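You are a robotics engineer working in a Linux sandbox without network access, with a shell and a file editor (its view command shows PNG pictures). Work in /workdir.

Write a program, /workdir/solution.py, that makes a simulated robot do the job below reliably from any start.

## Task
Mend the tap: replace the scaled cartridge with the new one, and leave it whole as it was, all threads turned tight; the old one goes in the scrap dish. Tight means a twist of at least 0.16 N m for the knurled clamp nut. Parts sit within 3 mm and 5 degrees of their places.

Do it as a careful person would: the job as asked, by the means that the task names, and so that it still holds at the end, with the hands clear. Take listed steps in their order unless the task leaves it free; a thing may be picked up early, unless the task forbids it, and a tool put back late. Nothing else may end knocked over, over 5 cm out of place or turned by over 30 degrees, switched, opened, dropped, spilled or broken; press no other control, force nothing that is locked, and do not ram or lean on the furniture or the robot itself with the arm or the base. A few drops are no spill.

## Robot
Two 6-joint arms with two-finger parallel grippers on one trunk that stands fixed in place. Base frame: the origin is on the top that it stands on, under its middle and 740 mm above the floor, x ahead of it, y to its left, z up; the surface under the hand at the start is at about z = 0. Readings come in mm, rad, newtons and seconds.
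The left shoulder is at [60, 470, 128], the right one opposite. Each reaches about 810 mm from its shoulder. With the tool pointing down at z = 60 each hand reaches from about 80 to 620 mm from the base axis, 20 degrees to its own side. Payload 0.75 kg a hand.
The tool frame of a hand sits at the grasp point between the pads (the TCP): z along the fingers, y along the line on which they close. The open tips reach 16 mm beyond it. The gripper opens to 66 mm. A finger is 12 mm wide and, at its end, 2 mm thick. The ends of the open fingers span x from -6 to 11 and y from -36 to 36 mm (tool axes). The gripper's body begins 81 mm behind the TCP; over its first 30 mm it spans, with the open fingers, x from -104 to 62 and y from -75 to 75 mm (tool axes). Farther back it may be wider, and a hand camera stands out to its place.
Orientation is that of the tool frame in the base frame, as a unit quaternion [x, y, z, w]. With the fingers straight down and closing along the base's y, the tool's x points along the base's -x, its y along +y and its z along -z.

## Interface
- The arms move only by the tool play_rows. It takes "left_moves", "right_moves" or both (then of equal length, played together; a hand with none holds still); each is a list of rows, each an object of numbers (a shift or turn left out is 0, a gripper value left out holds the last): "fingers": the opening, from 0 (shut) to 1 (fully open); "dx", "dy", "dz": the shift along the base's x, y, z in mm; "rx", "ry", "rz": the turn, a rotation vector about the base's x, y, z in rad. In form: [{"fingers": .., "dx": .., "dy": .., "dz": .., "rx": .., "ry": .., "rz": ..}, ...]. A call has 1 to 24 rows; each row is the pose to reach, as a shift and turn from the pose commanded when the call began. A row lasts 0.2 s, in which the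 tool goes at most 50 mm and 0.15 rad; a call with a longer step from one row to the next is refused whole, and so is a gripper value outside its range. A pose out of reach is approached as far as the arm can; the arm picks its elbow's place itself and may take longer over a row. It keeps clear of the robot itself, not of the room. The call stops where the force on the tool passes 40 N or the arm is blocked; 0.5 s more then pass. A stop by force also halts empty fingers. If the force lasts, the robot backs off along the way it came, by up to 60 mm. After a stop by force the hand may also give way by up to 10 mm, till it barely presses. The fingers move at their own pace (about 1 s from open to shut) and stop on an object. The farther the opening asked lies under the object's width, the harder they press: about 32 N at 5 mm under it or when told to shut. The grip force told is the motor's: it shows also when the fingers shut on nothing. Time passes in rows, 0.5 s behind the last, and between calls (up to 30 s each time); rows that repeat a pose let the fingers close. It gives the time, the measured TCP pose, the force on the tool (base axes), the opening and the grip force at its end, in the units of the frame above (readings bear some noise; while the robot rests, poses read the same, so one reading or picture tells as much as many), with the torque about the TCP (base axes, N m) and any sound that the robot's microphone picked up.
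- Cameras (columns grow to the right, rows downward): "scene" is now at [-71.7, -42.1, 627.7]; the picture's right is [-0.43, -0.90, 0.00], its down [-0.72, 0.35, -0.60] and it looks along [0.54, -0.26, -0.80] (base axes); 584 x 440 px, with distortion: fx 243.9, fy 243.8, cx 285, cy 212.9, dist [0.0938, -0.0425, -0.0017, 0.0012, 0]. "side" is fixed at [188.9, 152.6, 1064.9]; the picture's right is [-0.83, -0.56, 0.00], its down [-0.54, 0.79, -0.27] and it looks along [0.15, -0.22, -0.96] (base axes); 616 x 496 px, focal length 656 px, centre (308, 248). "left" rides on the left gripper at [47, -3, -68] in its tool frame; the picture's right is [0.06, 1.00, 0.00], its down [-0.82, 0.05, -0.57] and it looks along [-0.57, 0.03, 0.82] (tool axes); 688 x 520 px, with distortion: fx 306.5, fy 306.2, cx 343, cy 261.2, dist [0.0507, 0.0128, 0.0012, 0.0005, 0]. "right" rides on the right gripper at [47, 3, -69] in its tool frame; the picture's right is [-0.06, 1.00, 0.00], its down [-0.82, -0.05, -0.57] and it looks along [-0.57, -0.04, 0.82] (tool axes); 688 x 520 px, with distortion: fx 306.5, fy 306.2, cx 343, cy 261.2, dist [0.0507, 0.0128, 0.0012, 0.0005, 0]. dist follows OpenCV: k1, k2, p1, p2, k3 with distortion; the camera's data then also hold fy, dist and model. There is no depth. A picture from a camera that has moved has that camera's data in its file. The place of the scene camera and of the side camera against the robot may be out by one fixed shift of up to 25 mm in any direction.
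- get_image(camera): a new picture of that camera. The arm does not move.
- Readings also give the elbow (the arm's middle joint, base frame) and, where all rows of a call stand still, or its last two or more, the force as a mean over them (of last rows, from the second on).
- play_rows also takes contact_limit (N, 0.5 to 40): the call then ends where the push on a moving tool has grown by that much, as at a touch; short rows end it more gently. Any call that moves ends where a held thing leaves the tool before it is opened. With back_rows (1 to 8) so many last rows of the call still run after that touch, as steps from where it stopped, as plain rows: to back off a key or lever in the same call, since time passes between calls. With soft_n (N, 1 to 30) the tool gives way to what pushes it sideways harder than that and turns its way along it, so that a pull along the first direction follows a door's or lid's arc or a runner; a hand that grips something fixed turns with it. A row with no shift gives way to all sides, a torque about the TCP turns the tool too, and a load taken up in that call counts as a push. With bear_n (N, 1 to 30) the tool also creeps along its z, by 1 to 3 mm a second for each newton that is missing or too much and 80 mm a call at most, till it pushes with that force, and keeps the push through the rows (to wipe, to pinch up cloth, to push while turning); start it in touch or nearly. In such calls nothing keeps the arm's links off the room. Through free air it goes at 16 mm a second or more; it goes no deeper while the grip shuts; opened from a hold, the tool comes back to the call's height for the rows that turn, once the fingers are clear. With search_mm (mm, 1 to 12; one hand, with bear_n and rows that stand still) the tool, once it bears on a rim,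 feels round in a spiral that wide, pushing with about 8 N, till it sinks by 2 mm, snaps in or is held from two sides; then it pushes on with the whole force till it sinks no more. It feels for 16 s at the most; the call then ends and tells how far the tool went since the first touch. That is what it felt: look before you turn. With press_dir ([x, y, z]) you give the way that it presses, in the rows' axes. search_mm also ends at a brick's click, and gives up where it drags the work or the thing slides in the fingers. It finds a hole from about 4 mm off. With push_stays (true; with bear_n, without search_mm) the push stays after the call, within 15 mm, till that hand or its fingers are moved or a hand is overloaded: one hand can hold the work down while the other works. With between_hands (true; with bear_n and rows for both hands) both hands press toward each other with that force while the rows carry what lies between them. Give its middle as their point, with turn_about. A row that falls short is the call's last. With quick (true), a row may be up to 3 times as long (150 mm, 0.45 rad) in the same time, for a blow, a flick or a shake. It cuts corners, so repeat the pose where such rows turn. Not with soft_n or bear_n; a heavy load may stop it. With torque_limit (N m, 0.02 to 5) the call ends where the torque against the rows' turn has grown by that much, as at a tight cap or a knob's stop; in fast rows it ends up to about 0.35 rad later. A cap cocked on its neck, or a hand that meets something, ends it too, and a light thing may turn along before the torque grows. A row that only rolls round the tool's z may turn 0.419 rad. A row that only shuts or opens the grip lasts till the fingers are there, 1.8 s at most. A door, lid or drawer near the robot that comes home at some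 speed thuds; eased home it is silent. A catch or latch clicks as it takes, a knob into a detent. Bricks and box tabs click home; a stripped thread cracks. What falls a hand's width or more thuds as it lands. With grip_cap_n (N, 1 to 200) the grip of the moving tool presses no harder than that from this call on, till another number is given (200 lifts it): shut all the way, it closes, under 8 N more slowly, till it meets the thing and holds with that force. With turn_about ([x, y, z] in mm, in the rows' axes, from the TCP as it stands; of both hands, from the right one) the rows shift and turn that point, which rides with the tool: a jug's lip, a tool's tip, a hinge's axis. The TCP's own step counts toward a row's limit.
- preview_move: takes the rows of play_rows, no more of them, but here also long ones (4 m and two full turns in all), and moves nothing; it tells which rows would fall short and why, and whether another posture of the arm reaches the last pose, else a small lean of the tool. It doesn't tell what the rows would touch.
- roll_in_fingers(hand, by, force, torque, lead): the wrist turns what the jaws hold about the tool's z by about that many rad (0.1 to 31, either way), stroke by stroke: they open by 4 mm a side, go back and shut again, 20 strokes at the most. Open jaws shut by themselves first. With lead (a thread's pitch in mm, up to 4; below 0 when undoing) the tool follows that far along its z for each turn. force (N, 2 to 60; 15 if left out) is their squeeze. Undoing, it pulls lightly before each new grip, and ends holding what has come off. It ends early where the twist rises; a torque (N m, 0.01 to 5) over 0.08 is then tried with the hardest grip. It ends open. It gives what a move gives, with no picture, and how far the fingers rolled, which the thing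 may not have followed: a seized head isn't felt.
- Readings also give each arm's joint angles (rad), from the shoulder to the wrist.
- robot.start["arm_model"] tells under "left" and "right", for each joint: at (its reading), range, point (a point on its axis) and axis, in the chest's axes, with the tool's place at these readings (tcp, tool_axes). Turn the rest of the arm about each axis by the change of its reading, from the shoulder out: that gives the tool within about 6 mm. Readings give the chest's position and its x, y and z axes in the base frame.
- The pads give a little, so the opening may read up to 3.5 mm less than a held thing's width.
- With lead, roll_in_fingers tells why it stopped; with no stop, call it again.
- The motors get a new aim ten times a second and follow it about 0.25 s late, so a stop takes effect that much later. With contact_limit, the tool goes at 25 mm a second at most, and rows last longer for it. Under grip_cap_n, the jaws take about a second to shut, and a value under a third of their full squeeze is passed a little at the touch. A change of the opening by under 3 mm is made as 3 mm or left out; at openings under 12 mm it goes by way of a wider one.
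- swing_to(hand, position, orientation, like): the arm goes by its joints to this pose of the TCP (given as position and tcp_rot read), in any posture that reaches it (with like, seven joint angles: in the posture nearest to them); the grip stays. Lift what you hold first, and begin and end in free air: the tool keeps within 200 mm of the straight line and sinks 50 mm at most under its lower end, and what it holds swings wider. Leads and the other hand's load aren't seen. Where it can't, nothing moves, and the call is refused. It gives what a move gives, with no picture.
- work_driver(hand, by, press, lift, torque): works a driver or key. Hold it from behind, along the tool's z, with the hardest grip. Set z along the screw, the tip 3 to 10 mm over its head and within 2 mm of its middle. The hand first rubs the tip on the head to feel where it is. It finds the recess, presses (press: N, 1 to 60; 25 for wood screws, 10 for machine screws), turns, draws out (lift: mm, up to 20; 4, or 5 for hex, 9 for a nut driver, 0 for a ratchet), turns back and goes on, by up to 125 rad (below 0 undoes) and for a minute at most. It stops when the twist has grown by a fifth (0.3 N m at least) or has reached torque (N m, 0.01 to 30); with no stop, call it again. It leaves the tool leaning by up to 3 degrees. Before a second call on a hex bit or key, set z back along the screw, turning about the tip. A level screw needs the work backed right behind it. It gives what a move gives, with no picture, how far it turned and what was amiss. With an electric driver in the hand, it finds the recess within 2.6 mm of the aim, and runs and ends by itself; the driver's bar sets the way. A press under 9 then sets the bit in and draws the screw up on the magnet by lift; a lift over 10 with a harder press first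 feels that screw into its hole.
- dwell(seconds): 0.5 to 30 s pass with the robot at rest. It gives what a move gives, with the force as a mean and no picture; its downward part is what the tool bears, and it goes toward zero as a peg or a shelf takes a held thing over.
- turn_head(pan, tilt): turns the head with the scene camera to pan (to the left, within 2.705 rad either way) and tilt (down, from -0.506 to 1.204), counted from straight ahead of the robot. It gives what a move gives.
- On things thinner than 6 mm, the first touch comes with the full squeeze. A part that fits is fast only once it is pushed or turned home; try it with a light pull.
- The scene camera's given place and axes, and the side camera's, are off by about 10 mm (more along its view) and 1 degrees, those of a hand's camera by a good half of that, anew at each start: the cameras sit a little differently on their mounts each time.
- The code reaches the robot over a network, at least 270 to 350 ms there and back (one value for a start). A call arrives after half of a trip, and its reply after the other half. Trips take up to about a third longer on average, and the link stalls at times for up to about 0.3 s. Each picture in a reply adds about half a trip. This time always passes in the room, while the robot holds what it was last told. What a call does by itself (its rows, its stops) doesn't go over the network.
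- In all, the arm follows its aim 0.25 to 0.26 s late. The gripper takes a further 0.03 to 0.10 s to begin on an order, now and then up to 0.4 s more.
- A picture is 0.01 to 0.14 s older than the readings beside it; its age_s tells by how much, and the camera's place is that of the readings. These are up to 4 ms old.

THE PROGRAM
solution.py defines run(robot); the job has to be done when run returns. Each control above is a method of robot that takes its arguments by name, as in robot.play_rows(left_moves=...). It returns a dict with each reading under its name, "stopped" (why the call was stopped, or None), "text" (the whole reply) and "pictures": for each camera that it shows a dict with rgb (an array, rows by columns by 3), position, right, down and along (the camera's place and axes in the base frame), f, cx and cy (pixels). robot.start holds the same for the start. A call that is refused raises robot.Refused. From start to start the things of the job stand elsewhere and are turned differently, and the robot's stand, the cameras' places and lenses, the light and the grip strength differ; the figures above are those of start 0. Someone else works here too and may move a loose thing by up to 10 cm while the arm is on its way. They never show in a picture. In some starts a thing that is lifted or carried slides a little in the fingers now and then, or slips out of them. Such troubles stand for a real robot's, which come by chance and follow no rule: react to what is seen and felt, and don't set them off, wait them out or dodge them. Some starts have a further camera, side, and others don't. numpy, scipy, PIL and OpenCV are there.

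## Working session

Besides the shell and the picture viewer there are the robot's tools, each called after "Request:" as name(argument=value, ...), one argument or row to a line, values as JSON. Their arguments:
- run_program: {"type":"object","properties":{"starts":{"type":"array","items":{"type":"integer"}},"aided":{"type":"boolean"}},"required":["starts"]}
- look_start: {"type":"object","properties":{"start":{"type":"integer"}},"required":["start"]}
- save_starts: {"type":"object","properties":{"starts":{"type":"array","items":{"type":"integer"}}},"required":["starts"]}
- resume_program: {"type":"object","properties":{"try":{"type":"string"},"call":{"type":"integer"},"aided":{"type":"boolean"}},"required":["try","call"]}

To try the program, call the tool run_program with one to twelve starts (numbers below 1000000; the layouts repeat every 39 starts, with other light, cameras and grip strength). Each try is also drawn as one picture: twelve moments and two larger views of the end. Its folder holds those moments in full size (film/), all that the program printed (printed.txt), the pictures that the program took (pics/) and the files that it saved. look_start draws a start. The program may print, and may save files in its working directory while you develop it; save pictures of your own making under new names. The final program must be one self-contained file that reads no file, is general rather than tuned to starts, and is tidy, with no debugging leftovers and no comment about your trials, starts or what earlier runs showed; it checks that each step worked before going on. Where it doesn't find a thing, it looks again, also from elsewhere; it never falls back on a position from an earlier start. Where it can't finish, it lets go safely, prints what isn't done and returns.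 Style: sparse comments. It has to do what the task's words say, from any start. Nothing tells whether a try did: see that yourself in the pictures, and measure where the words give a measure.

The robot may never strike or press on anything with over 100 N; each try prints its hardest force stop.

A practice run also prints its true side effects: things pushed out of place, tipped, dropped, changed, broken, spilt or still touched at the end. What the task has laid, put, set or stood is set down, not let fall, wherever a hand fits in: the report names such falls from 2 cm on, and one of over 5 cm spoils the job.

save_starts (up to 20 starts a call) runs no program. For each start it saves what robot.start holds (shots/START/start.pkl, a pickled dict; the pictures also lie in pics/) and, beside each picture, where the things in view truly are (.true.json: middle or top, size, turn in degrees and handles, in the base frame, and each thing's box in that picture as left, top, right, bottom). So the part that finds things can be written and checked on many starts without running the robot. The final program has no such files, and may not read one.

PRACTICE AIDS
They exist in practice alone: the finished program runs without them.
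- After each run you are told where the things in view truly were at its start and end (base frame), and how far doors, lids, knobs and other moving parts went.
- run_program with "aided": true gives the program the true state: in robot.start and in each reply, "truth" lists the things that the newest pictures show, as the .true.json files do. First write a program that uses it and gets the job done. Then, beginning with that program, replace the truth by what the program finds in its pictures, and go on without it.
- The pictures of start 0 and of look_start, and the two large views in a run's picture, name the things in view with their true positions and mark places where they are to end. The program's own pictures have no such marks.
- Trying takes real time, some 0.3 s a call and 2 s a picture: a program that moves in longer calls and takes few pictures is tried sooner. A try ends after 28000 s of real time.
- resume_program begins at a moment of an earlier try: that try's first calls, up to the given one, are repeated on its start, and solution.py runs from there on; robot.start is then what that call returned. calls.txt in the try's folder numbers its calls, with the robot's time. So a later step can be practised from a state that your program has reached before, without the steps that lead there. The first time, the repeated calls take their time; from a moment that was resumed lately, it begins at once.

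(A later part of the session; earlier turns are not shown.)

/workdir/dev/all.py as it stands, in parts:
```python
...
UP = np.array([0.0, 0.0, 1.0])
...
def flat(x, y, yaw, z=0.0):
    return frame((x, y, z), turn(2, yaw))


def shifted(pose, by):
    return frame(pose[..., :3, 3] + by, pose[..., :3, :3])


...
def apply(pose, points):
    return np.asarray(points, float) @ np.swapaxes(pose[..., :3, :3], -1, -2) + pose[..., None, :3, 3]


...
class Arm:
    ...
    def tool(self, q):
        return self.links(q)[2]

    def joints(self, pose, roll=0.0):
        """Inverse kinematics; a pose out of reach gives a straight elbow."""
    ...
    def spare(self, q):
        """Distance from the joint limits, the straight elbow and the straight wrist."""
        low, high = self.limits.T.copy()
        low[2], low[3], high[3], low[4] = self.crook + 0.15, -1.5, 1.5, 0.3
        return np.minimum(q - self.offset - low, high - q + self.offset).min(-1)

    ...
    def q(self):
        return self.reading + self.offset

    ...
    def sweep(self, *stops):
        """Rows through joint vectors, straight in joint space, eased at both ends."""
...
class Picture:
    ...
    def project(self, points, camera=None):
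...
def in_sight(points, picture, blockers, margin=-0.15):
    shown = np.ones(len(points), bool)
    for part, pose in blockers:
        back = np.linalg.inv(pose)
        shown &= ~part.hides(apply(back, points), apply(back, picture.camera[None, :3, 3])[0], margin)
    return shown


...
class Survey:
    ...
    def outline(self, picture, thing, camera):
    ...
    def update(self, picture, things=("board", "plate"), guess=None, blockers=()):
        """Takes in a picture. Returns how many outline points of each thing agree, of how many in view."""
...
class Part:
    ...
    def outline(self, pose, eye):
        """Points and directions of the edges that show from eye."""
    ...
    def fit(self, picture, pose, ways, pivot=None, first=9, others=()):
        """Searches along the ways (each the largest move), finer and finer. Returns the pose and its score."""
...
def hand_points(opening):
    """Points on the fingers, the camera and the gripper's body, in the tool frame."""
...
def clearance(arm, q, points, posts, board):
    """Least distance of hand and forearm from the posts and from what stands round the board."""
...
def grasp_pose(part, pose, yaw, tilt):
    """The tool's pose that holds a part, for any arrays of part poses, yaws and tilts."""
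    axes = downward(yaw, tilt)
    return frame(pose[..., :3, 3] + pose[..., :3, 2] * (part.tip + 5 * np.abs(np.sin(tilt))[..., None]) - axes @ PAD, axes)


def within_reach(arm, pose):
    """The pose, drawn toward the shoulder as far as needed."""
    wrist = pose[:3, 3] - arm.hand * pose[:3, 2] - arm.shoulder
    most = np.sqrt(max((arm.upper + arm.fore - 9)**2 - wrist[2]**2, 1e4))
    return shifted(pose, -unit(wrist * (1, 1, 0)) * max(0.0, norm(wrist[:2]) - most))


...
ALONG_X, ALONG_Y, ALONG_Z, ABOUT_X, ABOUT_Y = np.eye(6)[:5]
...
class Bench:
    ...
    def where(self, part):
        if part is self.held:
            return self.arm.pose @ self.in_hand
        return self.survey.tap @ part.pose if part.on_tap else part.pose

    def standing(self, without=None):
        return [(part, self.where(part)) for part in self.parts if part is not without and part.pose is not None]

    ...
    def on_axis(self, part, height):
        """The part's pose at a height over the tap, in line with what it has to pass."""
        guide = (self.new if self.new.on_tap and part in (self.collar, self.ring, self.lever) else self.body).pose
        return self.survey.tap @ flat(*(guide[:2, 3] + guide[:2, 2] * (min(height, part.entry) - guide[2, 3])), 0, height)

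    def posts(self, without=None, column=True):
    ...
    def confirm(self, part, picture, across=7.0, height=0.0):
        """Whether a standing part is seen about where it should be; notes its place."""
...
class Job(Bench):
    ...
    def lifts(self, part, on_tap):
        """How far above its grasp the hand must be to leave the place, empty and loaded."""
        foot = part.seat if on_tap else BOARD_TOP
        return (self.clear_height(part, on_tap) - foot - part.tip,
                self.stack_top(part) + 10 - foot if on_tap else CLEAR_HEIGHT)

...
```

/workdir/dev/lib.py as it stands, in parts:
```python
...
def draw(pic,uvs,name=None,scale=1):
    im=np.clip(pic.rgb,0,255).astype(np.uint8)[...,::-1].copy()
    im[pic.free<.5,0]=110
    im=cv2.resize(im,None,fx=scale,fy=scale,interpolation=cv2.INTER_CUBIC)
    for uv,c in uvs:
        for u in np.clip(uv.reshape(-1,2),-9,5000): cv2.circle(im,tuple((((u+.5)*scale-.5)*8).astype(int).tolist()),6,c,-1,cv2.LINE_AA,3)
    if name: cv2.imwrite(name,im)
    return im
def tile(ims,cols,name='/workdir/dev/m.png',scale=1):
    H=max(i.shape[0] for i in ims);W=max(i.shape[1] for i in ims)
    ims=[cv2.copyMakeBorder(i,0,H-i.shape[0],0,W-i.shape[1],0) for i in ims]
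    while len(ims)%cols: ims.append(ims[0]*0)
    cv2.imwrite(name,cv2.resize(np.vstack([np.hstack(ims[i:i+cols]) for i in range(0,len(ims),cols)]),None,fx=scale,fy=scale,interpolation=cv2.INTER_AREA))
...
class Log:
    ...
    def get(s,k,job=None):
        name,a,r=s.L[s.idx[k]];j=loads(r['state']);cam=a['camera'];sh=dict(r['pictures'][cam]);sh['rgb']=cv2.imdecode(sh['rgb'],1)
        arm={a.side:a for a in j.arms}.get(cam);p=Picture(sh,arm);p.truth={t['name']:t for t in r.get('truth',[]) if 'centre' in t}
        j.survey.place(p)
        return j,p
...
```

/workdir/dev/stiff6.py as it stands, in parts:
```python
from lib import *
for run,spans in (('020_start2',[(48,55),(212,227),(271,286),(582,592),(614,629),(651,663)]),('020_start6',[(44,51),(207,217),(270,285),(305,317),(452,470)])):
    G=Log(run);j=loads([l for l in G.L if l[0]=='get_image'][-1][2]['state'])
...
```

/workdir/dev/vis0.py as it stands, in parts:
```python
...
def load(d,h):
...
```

View /workdir/dev/m.png

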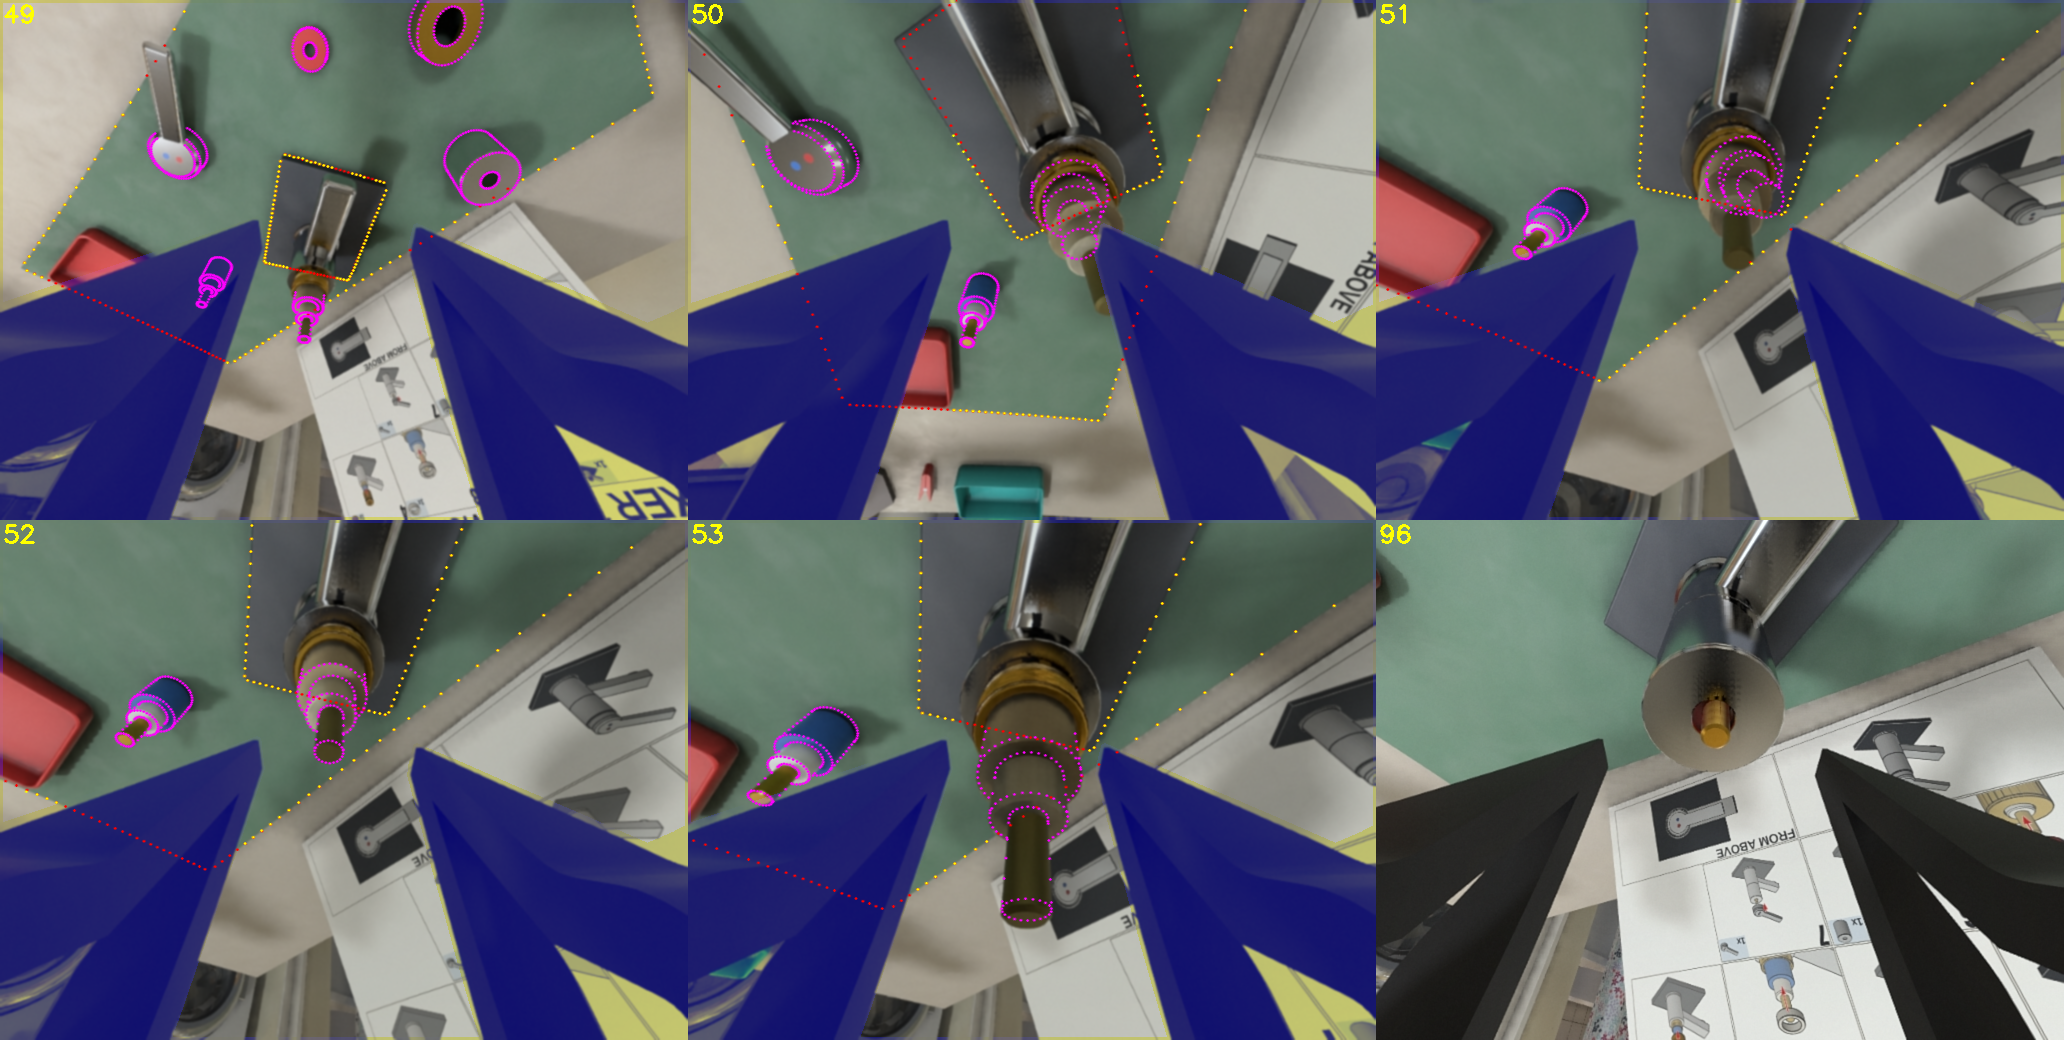

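```bash
cd /workdir/dev && python3 - <<'EOF'
from lib import *
G=Log('023_start42')
for i in range(199,208):
    n,k,r=G.L[i]
    print(i+1,n,{a:(len(b) if 'moves' in a else b) for a,b in k.items()}, r.get('stopped'), r.get('t'), r.get('left_position'), r.get('left_joint angles'))
    if n=='play_rows':
        row=k['left_moves'][-1];print('   last',{a:round(b,2) for a,b in row.items()})
        print('   ',[l for l in r['text'].split('\n') if not l.startswith(('left_','right_','chest','head'))])
EOF
```

```text
200 play_rows {'left_moves': 11} None 378.7 [231.9, 302.6, 106.8] [0.812, -0.358, 0.0, 2.354, -0.054, 1.065, -0.093]
   last {'dx': 2.77, 'dy': 1.61, 'dz': 84.09, 'rx': 0.0, 'ry': -0.02, 'rz': 0.02}
    ['t: 378.7', "left joints allow a turn about the tool's z of: [2.967, -3.142]"]
201 get_image {'camera': 'left'} None None None None
202 play_rows {'left_moves': 24} None 382.7 [236.0, 298.1, 428.4] [0.808, -0.197, 0.0, 1.066, -0.051, 2.189, -0.079]
   last {'dx': 97.5, 'dy': -155.97, 'dz': 236.08, 'rx': -0.01, 'ry': 0.06, 'rz': 0.85, 'fingers': 0.73}
    ['t: 382.7', 'left hand out of reach, approached as far as the arm can: row 12 (row 12: joint 5 at its end (1 is at the shoulder); short by 8.0 mm and 0.017 rad)', "left joints allow a turn about the tool's z of: [2.967, -3.142]"]
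203 play_rows {'left_moves': 10} None 385.5 [307.0, 209.0, 276.8] [0.841, -0.044, 0.0, 1.464, -0.051, 1.639, -0.03]
   last {'dx': 72.74, 'dy': -88.88, 'dz': -153.43, 'rx': 0.01, 'ry': -0.0, 'rz': -0.02, 'fingers': 0.73}
    ['t: 385.5', "left joints allow a turn about the tool's z of: [2.967, -2.967]"]
204 get_image {'camera': 'left'} None None None None
205 swing_to {'hand': 'left', 'position': [406.44132326578097, 54.2753054744543, 196.83784684519054], 'like': [0.8984087219403616, 0.7951863613828749, 0.0, 0.43379240205880376, -0.06445531280961479, 1.8995799576559238, 0.7839208201670971], 'orientation': [0.04659636404071431, 0.9984290206056173, 0.01542761785077563, 0.02702329140099971]} None 388.7 [407.5, 55.9, 188.7] [0.895, 0.803, 0.0, 0.447, -0.063, 1.899, 0.778]
206 play_rows {'left_moves': 19} None 393.3 [385.3, 49.5, 180.1] [0.941, 0.836, 0.0, 0.417, -0.08, 1.967, -0.698]
   last {'dx': -28.74, 'dy': -14.08, 'dz': -8.32, 'rx': 0.1, 'ry': 0.1, 'rz': -1.57, 'fingers': 0.73}
    ['t: 393.3', "left joints allow a turn about the tool's z of: [2.269, -3.665]"]
207 get_image {'camera': 'left'} None None None None
208 swing_to {'hand': 'left', 'position': [377.7044050495321, 40.19825048294775, 188.52282507103072], 'like': [0.9592585271748613, 0.8221184035859846, 0.0, 0.4126668368505718, -0.07260286621046272, 1.9522809754962869, -0.7290870897859407], 'orientation': [0.7382707286567878, 0.6732646591559652, 0.0363670793742201, -0.01866723005608393]} None 395.4 [385.4, 49.4, 180.1] [0.941, 0.836, 0.0, 0.417, -0.08, 1.967, -0.7]
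```

```bash
cd /workdir/dev && cat > t10.py <<'EOF'
from lib import *
import re
ims=[]
for run in ('023_start42','023_start67','022','020_start2','020_start6'):
    G=Log(run);txt=open(glob.glob(f'/workdir/runs/{run}*/printed.txt')[0]).read()
    ks=sorted({int(m) for m in re.findall(r'p(\d+) +measure (?:limiter ring|shroud|clamp nut) outline.*\n.*(?:stem|==)',txt)})
    for k in ks:
        j,p=G.get(k)
        if not j.new.on_tap or j.held: continue
        j.survey.update(p,blockers=j.standing())
        top=[q for q in (j.nut,j.ring,j.shroud) if q.on_tap]
        if not top: continue
        top=top[-1];top.pose=flat(*top.pose[:2,3],0,top.seat);j.confirm(top,p,3.0,5.0)
        out=[]
        for rng in (0.18,0.04):
            pose,s=j.new.fit(p,j.on_axis(j.new,98),[rng*ABOUT_X,rng*ABOUT_Y],others=j.standing(j.new))
            out+=[round(s,2),np.degrees(pose[:2,2]).round(1)]
        print(run,k,top.name,round(top.pose[2,3],1),*out)
        pts=j.new.outline(pose,p.camera[:3,3])[0];pts=pts[in_sight(pts,p,j.standing(j.new))]
        c=p.project(apply(pose,[(0,0,62)]))[0].astype(int)
        im=draw(p,[(p.project(pts),(255,0,255))],scale=3)[max(0,(c[1]-50))*3:(c[1]+50)*3,(c[0]-50)*3:(c[0]+50)*3].copy()
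        cv2.putText(im,f'{run[-4:]} {k}',(3,18),0,.6,(0,255,255),2);ims.append(im)
tile(ims,5)
EOF
python3 t10.py
```

```text
023_start42 85 clamp nut 104.3 0.63 [-0.3  1. ] 0.63 [-0.3  0.9]
023_start42 90 limiter ring 148.4 0.69 [-0.4  0.8] 0.69 [-0.4  0.8]
023_start42 96 shroud 97.8 0.54 [-6.7  2. ] 0.63 [-0.6  0.9]
023_start67 87 clamp nut 103.9 0.66 [0.  1.1] 0.66 [0.  1.1]
023_start67 92 limiter ring 150.1 0.61 [0.  1.4] 0.61 [-0.   1.5]
023_start67 98 shroud 97.8 0.59 [-0.4  1.1] 0.59 [-0.5  1.1]
022 27 clamp nut 108.4 0.5 [-5.4  6.4] 0.66 [-0.4  0.9]
022 39 limiter ring 149.9 0.65 [-0.1  1.1] 0.65 [-0.1  1.1]
022 45 shroud 97.0 0.65 [-0.4  0.9] 0.65 [-0.4  0.9]
020_start2 88 clamp nut 108.8 0.55 [0.3 8. ] 0.68 [-0.7  1.3]
020_start2 100 limiter ring 149.8 0.65 [-0.6  0.8] 0.65 [-0.7  0.8]
020_start2 106 shroud 97.5 0.67 [-0.3  0.6] 0.67 [-0.3  0.6]
020_start6 75 clamp nut 109.2 0.56 [-5.   4.6] 0.68 [-0.4 -0.6]
020_start6 87 limiter ring 150.3 0.66 [-0.5 -0.5] 0.66 [-0.6 -0.5]
020_start6 93 shroud 97.2 0.7 [-0.4 -0.4] 0.7 [-0.5 -0.4]
```

View /workdir/dev/m.png

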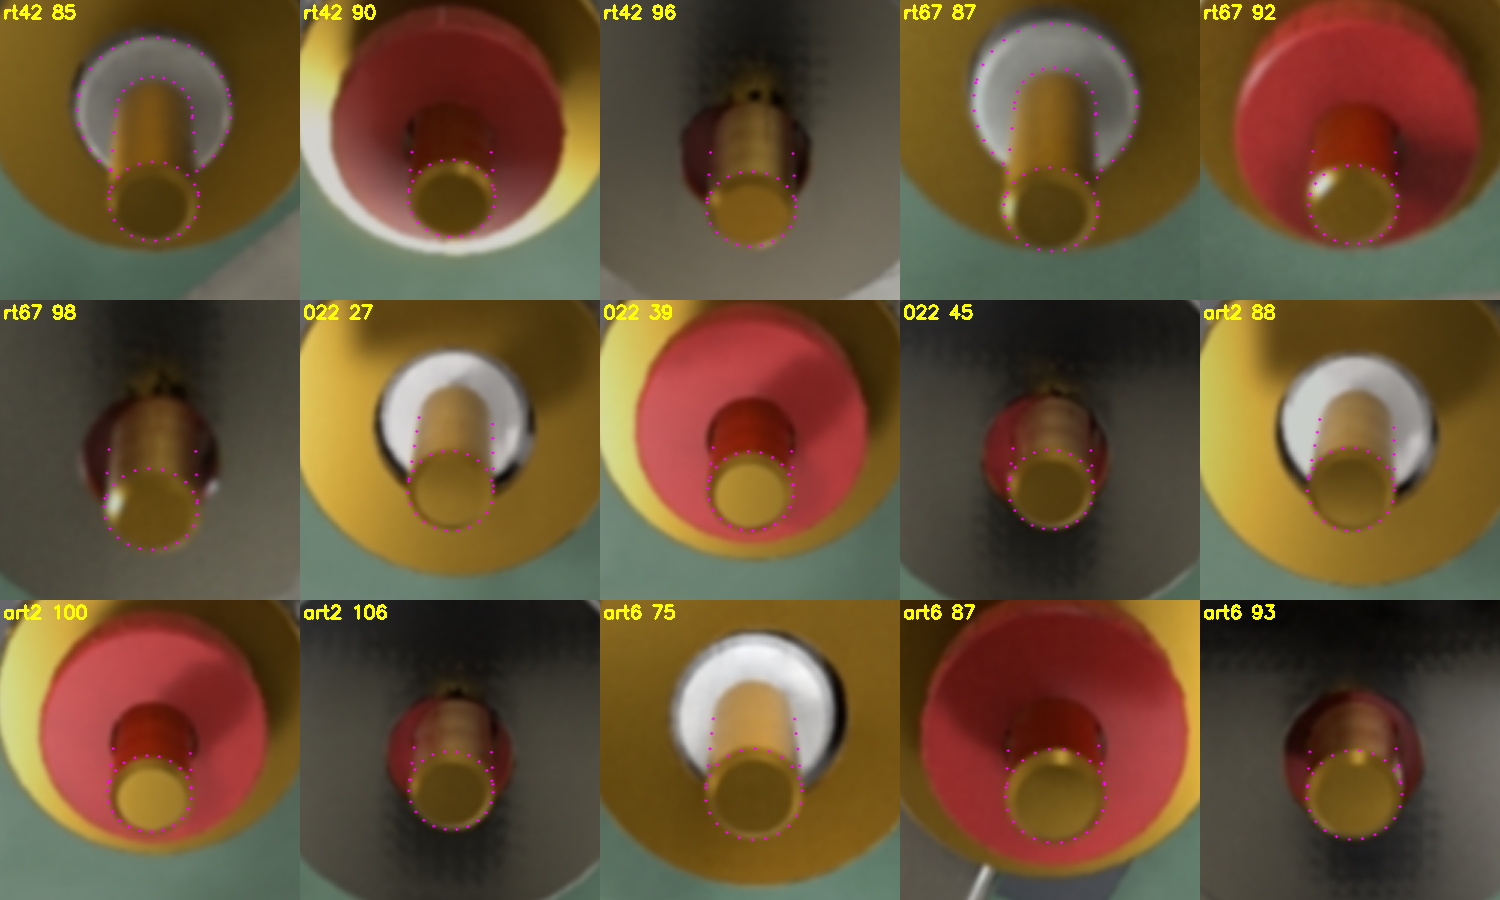

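```bash
cd /workdir/dev && cat > t11.py <<'EOF'
from lib import *
G=Log('023_start42');j,p=G.get(48);arm=j.arms[0];j.survey.update(p,blockers=j.standing())
part=j.old
goal=shifted(grasp_pose(part,j.where(part),np.radians(-5.1),np.array(0.)),j.lifts(part,True)[0]*UP)
points=hand_points(48);posts=j.posts();board=j.survey.board
start,end=arm.q,arm.joints(goal)
print(start,end,arm.spare(end),clearance(arm,np.array([start,end]),points,posts,board),arm.limits.T)
top=max(arm.pose[2,3],goal[2,3])
for height, lift_start, lift_end in [(top, 0, 0), (top, 1, 1)] + [(top + more, *lifts) for more in (25, 60, 110, 170, 240) for lifts in ((0, 1), (1, 0), (1, 1))]:
    stops=[start]
    for pose, q, lifted in ((arm.pose, start, lift_start), (goal, end, lift_end)):
        if lifted and height > pose[2, 3] + 3:
            for rise in np.linspace(0, height - pose[2, 3], 4)[1:][::1 if q is start else -1]:
                stops.append(arm.joints(within_reach(arm, shifted(pose, rise * UP)), q[5]))
    rows = arm.sweep(*stops, end)
    dense = np.concatenate([np.linspace(a, b, 4)[1:] for a, b in zip([start] + rows, rows)])
    c=clearance(arm,dense,points,posts,board)
    print(round(height),lift_start,lift_end,c.min().round(1),c.argmin(),len(c),arm.tool(dense[c.argmin()])[:3,3],arm.spare(dense).min().round(2),[round(clearance(arm,dense[c.argmin()][None],points,posts[i:i+1],board)[0]) for i in range(len(posts))][:1],posts[np.argmin([clearance(arm,dense[c.argmin()][None],points,posts[i:i+1],board)[0] for i in range(len(posts))])])
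EOF
python3 t11.py
```

```text
[ 0.78 -0.36  2.35  0.01  1.07 -0.1 ] [ 0.87  0.79  0.44 -0.    1.91  0.78] 0.10482585262329641 [58.75 19.42] [[-3.05 -1.82  0.03 -3.05 -1.83 -3.05]
 [ 3.05  1.22  3.11  3.05  2.2   3.05]]
198 0 0 13.6 36 42 [404.57  65.01 201.39] 0.1 [141] [403.03  59.61   5.   172.  ]
198 1 1 15.9 43 48 [404.41  64.01 203.89] 0.1 [143] [403.03  59.61   5.   172.  ]
223 0 1 15.6 37 42 [403.01  63.45 203.56] 0.1 [146] [403.03  59.61   5.   172.  ]
223 1 0 16.1 46 51 [404.45  63.76 204.08] 0.1 [143] [403.03  59.61   5.   172.  ]
223 1 1 15.7 46 51 [402.96  63.5  203.65] 0.1 [146] [403.03  59.61   5.   172.  ]
258 0 1 16.5 40 45 [403.49  62.87 204.48] 0.1 [146] [403.03  59.61   5.   172.  ]
258 1 0 16.1 52 57 [404.57  63.34 204.06] 0.1 [143] [403.03  59.61   5.   172.  ]
258 1 1 16.3 52 57 [403.56  62.79 204.34] 0.1 [145] [403.03  59.61   5.   172.  ]
308 0 1 16.4 49 54 [403.95  62.33 204.39] 0.1 [145] [403.03  59.61   5.   172.  ]
308 1 0 16.3 58 63 [404.62  63.1  204.31] 0.1 [144] [403.03  59.61   5.   172.  ]
308 1 1 16.5 61 66 [403.92  62.36 204.46] 0.1 [145] [403.03  59.61   5.   172.  ]
368 0 1 16.6 58 63 [404.05  62.21 204.57] -0.01 [145] [403.03  59.61   5.   172.  ]
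368 1 0 16.8 64 69 [404.64  62.98 204.74] 0.1 [144] [403.03  59.61   5.   172.  ]
368 1 1 16.7 73 78 [404.02  62.25 204.66] -0.02 [145] [403.03  59.61   5.   172.  ]
438 0 1 16.7 73 78 [404.08  62.17 204.73] -0.21 [145] [403.03  59.61   5.   172.  ]
438 1 0 16.8 76 81 [404.82  62.62 204.8 ] -0.03 [144] [403.03  59.61   5.   172.  ]
438 1 1 16.8 91 96 [404.05  62.21 204.83] -0.21 [145] [403.03  59.61   5.   172.  ]
```

```bash
cd /workdir/dev && python3 - <<'EOF'
import pickle,glob,re,collections
C=collections.Counter()
for f in sorted(glob.glob('/workdir/runs/02[0-3]*/log.pkl')):
    st,L=pickle.load(open(f,'rb'))
    for n,k,r in L:
        for l in r.get('text','').split('\n'):
            if l.startswith(('left_','right_','chest','head','t: ','left joints allow','right joints allow')): continue
            C[(n,re.sub(r'-?\d+\.?\d*','#',l)[:170])]+=1
for k,v in C.most_common(40): print(v,k)
print([k for k in L[3][2]])
EOF
```

```text
721 ('get_image', 'taken')
219 ('play_rows', 'stops so far: #, the hardest at # N')
10 ('play_rows', 'heard: pop')
8 ('play_rows', 'heard: snap')
1 ('play_rows', 'stopped in row # (right hand): the force on the tool passed its limit at # N (the readings are from after the stop); the commanded pose is now the measured one')
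1 ('swing_to', 'stops so far: #, the hardest at # N')
1 ('play_rows', 'left hand out of reach, approached as far as the arm can: row # (row #: joint # at its end (# is at the shoulder); short by # mm and # rad)')
['stopped', 'text', 'taken', 'pictures', 'state']
```

```bash
cd /workdir && grep -v -e settle -e "look " -e measure -e drive -e "in hand" runs/023_start67/printed.txt | cut -c1-150; grep -v -e settle -e "look " -e measure -e drive -e "in hand" runs/023_start39/printed.txt | cut -c1-150 | head -50
```

```text
   0 p0   == 0 find the things t 0 real 0
   6 p2      search 80 100 [391.35  35.58] [411.    10.     1.13]
   8 p3      search 73 100 [402.6   30.28] [405.    61.     1.11]
  10 p4   facing [1.78 3.25]
  24 p10     search 75 100 [408.68  24.58] [375.    55.     7.42]
  26 p11     search 39 99 [405.75  26.65] [402.    43.     7.27]
  28 p12     search 83 100 [404.57  27.39] [423.    46.     7.48]
  39 p17  calib [ 1.39  0.15  0.17 -4.14 -2.82  2.58] [1.75 0.68 0.34] [-1.09 -0.31  0.07  3.06 -2.36 -4.81] [ 2.2  -0.19  0.82]
  39 p17    find dish (np.float32(0.61842495), array([ 291., -215.,    0.])) (np.float64(1.0), np.float64(1.0))
  39 p17    find new cartridge 0.66 [ 420.5  -170.53]
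  39 p17  == 1 take off the lever t 91 real 129
  39 p17   plan lever park left [-82.1  12. ] [244.47  64.7    8.  ]
  45 p19     grip 46.1 32.5
  59 p21     down at [243.52  63.81   7.94]
  63 p22  == 2 take off the shroud t 141 real 216
  63 p22   plan shroud park left [-52.03  12.  ] [363.56 230.31   8.  ]
  68 p24     grip 50.4 33.2
  83 p26     down at [362.7  230.34   7.65]
  87 p27  == 3 take off the limiter ring t 183 real 298
  87 p27   plan limiter ring park left [-67.25   8.  ] [468.48 245.62   8.  ]
  94 p29     grip 28.4 22.9
Trying again: the place for the limiter ring is taken
 108 p31     down at [454.54 290.69   5.72]
 113 p32  == 3 take off the limiter ring t 228 real 366
 113 p32  == 4 take off the clamp nut t 228 real 366
 128 p35     grip 44.6 33.3 [ 0.    0.3  -0.08]
 129 p35     stroke [ 0.    0.33 -0.01] [ 16.1 -18.5   4.9] 44.6 [403.2   30.11 135.1 ]
 136 p36     grip 45.0 32.8 [ 0.06  0.23 -0.04]
 137 p36     stroke [ 0.   -0.4  -0.02] [ 4.8 -5.2  6.2] 45.0 [402.88  29.43 139.15]
 145 p37     grip 43.9 33.1 [ 0.4   0.11 -0.01]
 146 p37     stroke [-0.17 -0.23 -0.08] [-2.4  4.8  0.7] 43.6 [403.13  29.42 139.89]
 151 p38     grip 44.6 33.1 [-0.23  0.04  0.01]
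 152 p38     stroke [ 0.18  0.15 -0.03] [ 1.5 -1.1  0.9] 44.6 [402.58  30.31 140.83]
 159 p38   plan clamp nut park left [-52.08  12.  ] [243.04 244.65   8.  ]
 165 p40     grip 44.3 32.8
 176 p42     down at [243.16 243.19   7.78]
 180 p43  == 5 take off the thrust collar t 353 real 580
 180 p43   plan thrust collar park left [-52.16   8.  ] [244.53 -40.48   8.  ]
 186 p45     grip 28.4 22.8
 198 p47     down at [244.58 -40.12   6.5 ]
 202 p48  == 6 put the old cartridge in the scrap dish t 391 real 639
 202 p48   plan old cartridge park left [-67.02   8.  ] [304.59 -70.17   8.  ]
 211 p50     grip 28.4 32.9
Trying again: the place for the old cartridge is taken
 233 p52     down at [275.88   4.18   7.71]
 238 p53  == 6 put the old cartridge in the scrap dish t 450 real 734
 238 p53   plan old cartridge scrap right [65.56  0.  ] [ 291. -215.   12.]
 247 p55     grip 28.4 32.8
 251 p57    find dish (np.float32(0.4290375), array([ 291., -215.,    0.])) (np.float64(0.75), np.float64(1.0))
 256 p57     down at [ 292.05 -215.11   11.35]
 260 p58  == 7 fit the new cartridge t 495 real 795
 260 p58   plan new cartridge park right [39.7  0. ] [274.16   4.27   8.  ]
 266 p60     grip 28.4 32.0
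 275 p62     down at [272.79   3.61   7.  ]
 279 p63  == 7 fit the new cartridge t 528 real 846
 279 p63   plan new cartridge fit_on left [-65.56   8.  ] [403.7   26.17  98.  ]
 288 p65     grip 28.4 32.7
 314 p68     stem 0.63 [-0.82  1.99]
 314 p68  == 8 fit the thrust collar t 591 real 947
 314 p68   plan thrust collar fit_on left [-70.06   8.  ] [402.49  29.94 134.  ]
 320 p70     grip 27.7 22.7
 342 p74     stem 0.59 [-0.97  2.58]
 342 p74  == 9 fit the clamp nut t 638 real 1038
 342 p74   plan clamp nut fit_on left [-50.96  12.  ] [402.78  29.1  104.  ]
 349 p76     grip 44.3 32.7
 381 p83     grip 45.4 16.8 [-0.09 -0.18 -0.01]
 383 p83     turn -0.95 [-0.4  -0.07  0.08] [-4.8  5.9 -1. ] 45.4 137.48
 384 p83     turn 0.92 [-0.3   0.01  0.02] [-13.1  16.7  -7. ] 45.0 137.36
 385 p83     turn 2.79 [-0.16 -0.19  0.09] [-14.   17.   -8.8] 45.0 137.18
 391 p84     grip 43.9 16.7 [-0.3  -0.17 -0.01]
 393 p84     turn -0.95 [-0.01 -0.04  0.09] [-0.6  0.1 -4.5] 43.9 136.5
 394 p84     turn 0.92 [-0.25 -0.33  0.07] [ 2.1 -3.2  0.1] 43.9 135.97
 395 p84     turn 2.79 [0.17 0.24 0.04] [ 15.1 -20.1   6. ] 43.9 135.65
 401 p85     grip 45.4 15.6 [-0.16 -0.03  0.01]
 403 p85     turn -0.93 [0.2  0.17 0.06] [  9.7 -12.3   0.6] 45.4 137.98
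 404 p85     turn 0.94 [-0.07  0.1   0.09] [  7.7 -10.6  -0.4] 45.4 138.29
 405 p85     turn 2.81 [-0.04  0.04  0.06] [ 7.5 -9.4 -0.1] 45.4 138.17
 411 p86     grip 45.4 16.1 [ 0.23  0.07 -0.01]
 413 p86     turn -2.1 [ 0.17  0.37 -0.01] [-0.4 -0.9 -0.3] 45.4 139.93
 414 p86     turn -1.4 [ 0.07 -0.08  0.06] [-2.   2.4 -0.7] 44.3 141.41
 415 p86     turn -0.72 [-0.31 -0.13  0.31] [-2.6  2.7 -2.6] 44.3 141.43
 417 p86     turn -0.7 [-0.28  0.01  0.3 ] [ 4.  -5.4  0. ] 43.6 141.42
 418 p86     turn -0.68 [-0.26  0.04  0.34] [ 5.3 -7.2 -0.4] 43.6 141.41
 419 p86     turn -0.65 [-0.34 -0.02  0.37] [ 2.1 -3.6 -0.1] 43.6 141.42
 427 p87     stem 0.66 [0.   1.06]
 427 p87  == 10 fit the limiter ring t 784 real 1309
 427 p87   plan limiter ring fit_on left [-9.33  8.  ] [398.56  30.01 149.  ]
 435 p89     grip 28.4 22.2
 456 p92     stem 0.61 [0.   1.39]
 456 p92  == 11 fit the shroud t 833 real 1392
 456 p92   plan shroud fit_on left [-38.34  12.  ] [397.91  28.96  98.  ]
 463 p94     grip 50.4 32.7
 496 p98     stem 0.59 [-0.37  1.12]
 496 p98  == 12 fit the lever t 897 real 1492
 496 p98   plan lever fit_on left [-80.51   8.  ] [397.24  30.67 160.  ]
 502 p100    grip 46.1 32.8
 524 p103 == 13 take the hands away t 944 real 1569
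real 1574 cpu 45 calls 525 pics 103 t 950
   0 p0   == 0 find the things t 0 real 0
   6 p2      search 74 100 [322.33 -77.23] [351.   -53.     1.43]
   8 p3      search 69 100 [321.12 -85.3 ] [315.   -59.     1.42]
  10 p4   facing [1.78 2.71]
  21 p9      search 62 100 [319.9 -70.6] [315.   -56.     7.71]
  24 p10     search 77 100 [323.23 -68.97] [321.   -56.     7.78]
  26 p11     search 52 95 [325.41 -67.75] [327.   -41.     7.72]
  38 p17  calib [-1.56 -0.77  0.48  2.9   0.09  1.3 ] [ -7.46 -10.57   3.03] [ 0.64 -0.29  0.21 -0.81 -1.84  0.62] [-1.39 -0.19 -2.45]
  38 p17    find dish (np.float32(0.6193034), array([ 288., -200.,    0.])) (np.float64(1.0), np.float64(1.0))
  38 p17    find new cartridge 0.55 [447.56  87.89]
  38 p17  == 1 take off the lever t 93 real 126
  38 p17   plan lever park right [56.44  0.  ] [ 469.77 -202.92    8.  ]
  45 p19     grip 46.9 30.1
  60 p21     down at [ 470.16 -203.08    8.42]
  64 p22  == 2 take off the shroud t 147 real 213
  64 p22   plan shroud park right [71.59  4.  ] [453.14 -53.26   8.  ]
  70 p24     grip 50.2 31.2
Trying again: the place for the shroud is taken
  91 p26     down at [477.01 -44.16   6.28]
  96 p27  == 2 take off the shroud t 204 real 339
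  96 p27  == 3 take off the limiter ring t 204 real 339
  96 p27   plan limiter ring park right [10.98  0.  ] [ 409.12 -173.7     8.  ]
 104 p29     grip 27.9 22.8
 116 p31     down at [ 408.9  -172.59    7.83]
 120 p32  == 4 take off the clamp nut t 246 real 408
 129 p35     grip 44.4 31.3 [ 0.24 -0.05 -0.04]
 130 p35     stroke [ 0.51  0.08 -0.08] [ 2.8  4.2 -0.2] 43.8 [326.13 -66.8  138.96]
 135 p36     grip 45.1 30.6 [ 0.09 -0.05 -0.02]
 136 p36     stroke [ 0.37  0.02 -0.07] [-4.5 -6.5 -0.2] 45.1 [326.3  -67.2  139.99]
 142 p37     grip 44.9 31.1 [ 0.13 -0.09 -0.02]
 143 p37     stroke [ 0.41 -0.03 -0.05] [-0.8 -1.1 -0.3] 44.4 [326.38 -67.04 140.52]
 151 p38     grip 44.0 31.3 [ 0.06  0.08 -0.05]
 152 p38     stroke [ 0.06 -0.03 -0.05] [-0.4  1.  -0.4] 44.0 [327.47 -66.79 141.42]
 159 p38   plan clamp nut park right [71.54  0.  ] [242.05  64.73   8.  ]
 165 p40     grip 44.7 31.0
 176 p42     down at [241.85  65.3    8.73]
 180 p43  == 5 take off the thrust collar t 366 real 622
 180 p43   plan thrust collar park right [41.43 16.  ] [286.66 110.25   8.  ]
 187 p45     grip 28.4 24.3
Trying again: the place for the thrust collar is taken
 208 p47     down at [307.57 122.3    6.04]
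 213 p48  == 5 take off the thrust collar t 425 real 738
 213 p48  == 6 put the old cartridge in the scrap dish t 425 real 738
 213 p48   plan old cartridge scrap right [56.45  0.  ] [ 288. -200.   12.]
 221 p50     grip 28.4 30.6
 234 p52    find dish (np.float32(0.42831826), array([ 288., -200.,    0.])) (np.float64(0.75), np.float64(1.0))
 239 p52     down at [ 288.76 -199.69   11.83]
 243 p53  == 7 fit the new cartridge t 475 real 824
 243 p53   plan new cartridge fit_on left [-44.6  21. ] [326.53 -66.07  98.  ]
 254 p55     grip 28.4 31.0
```

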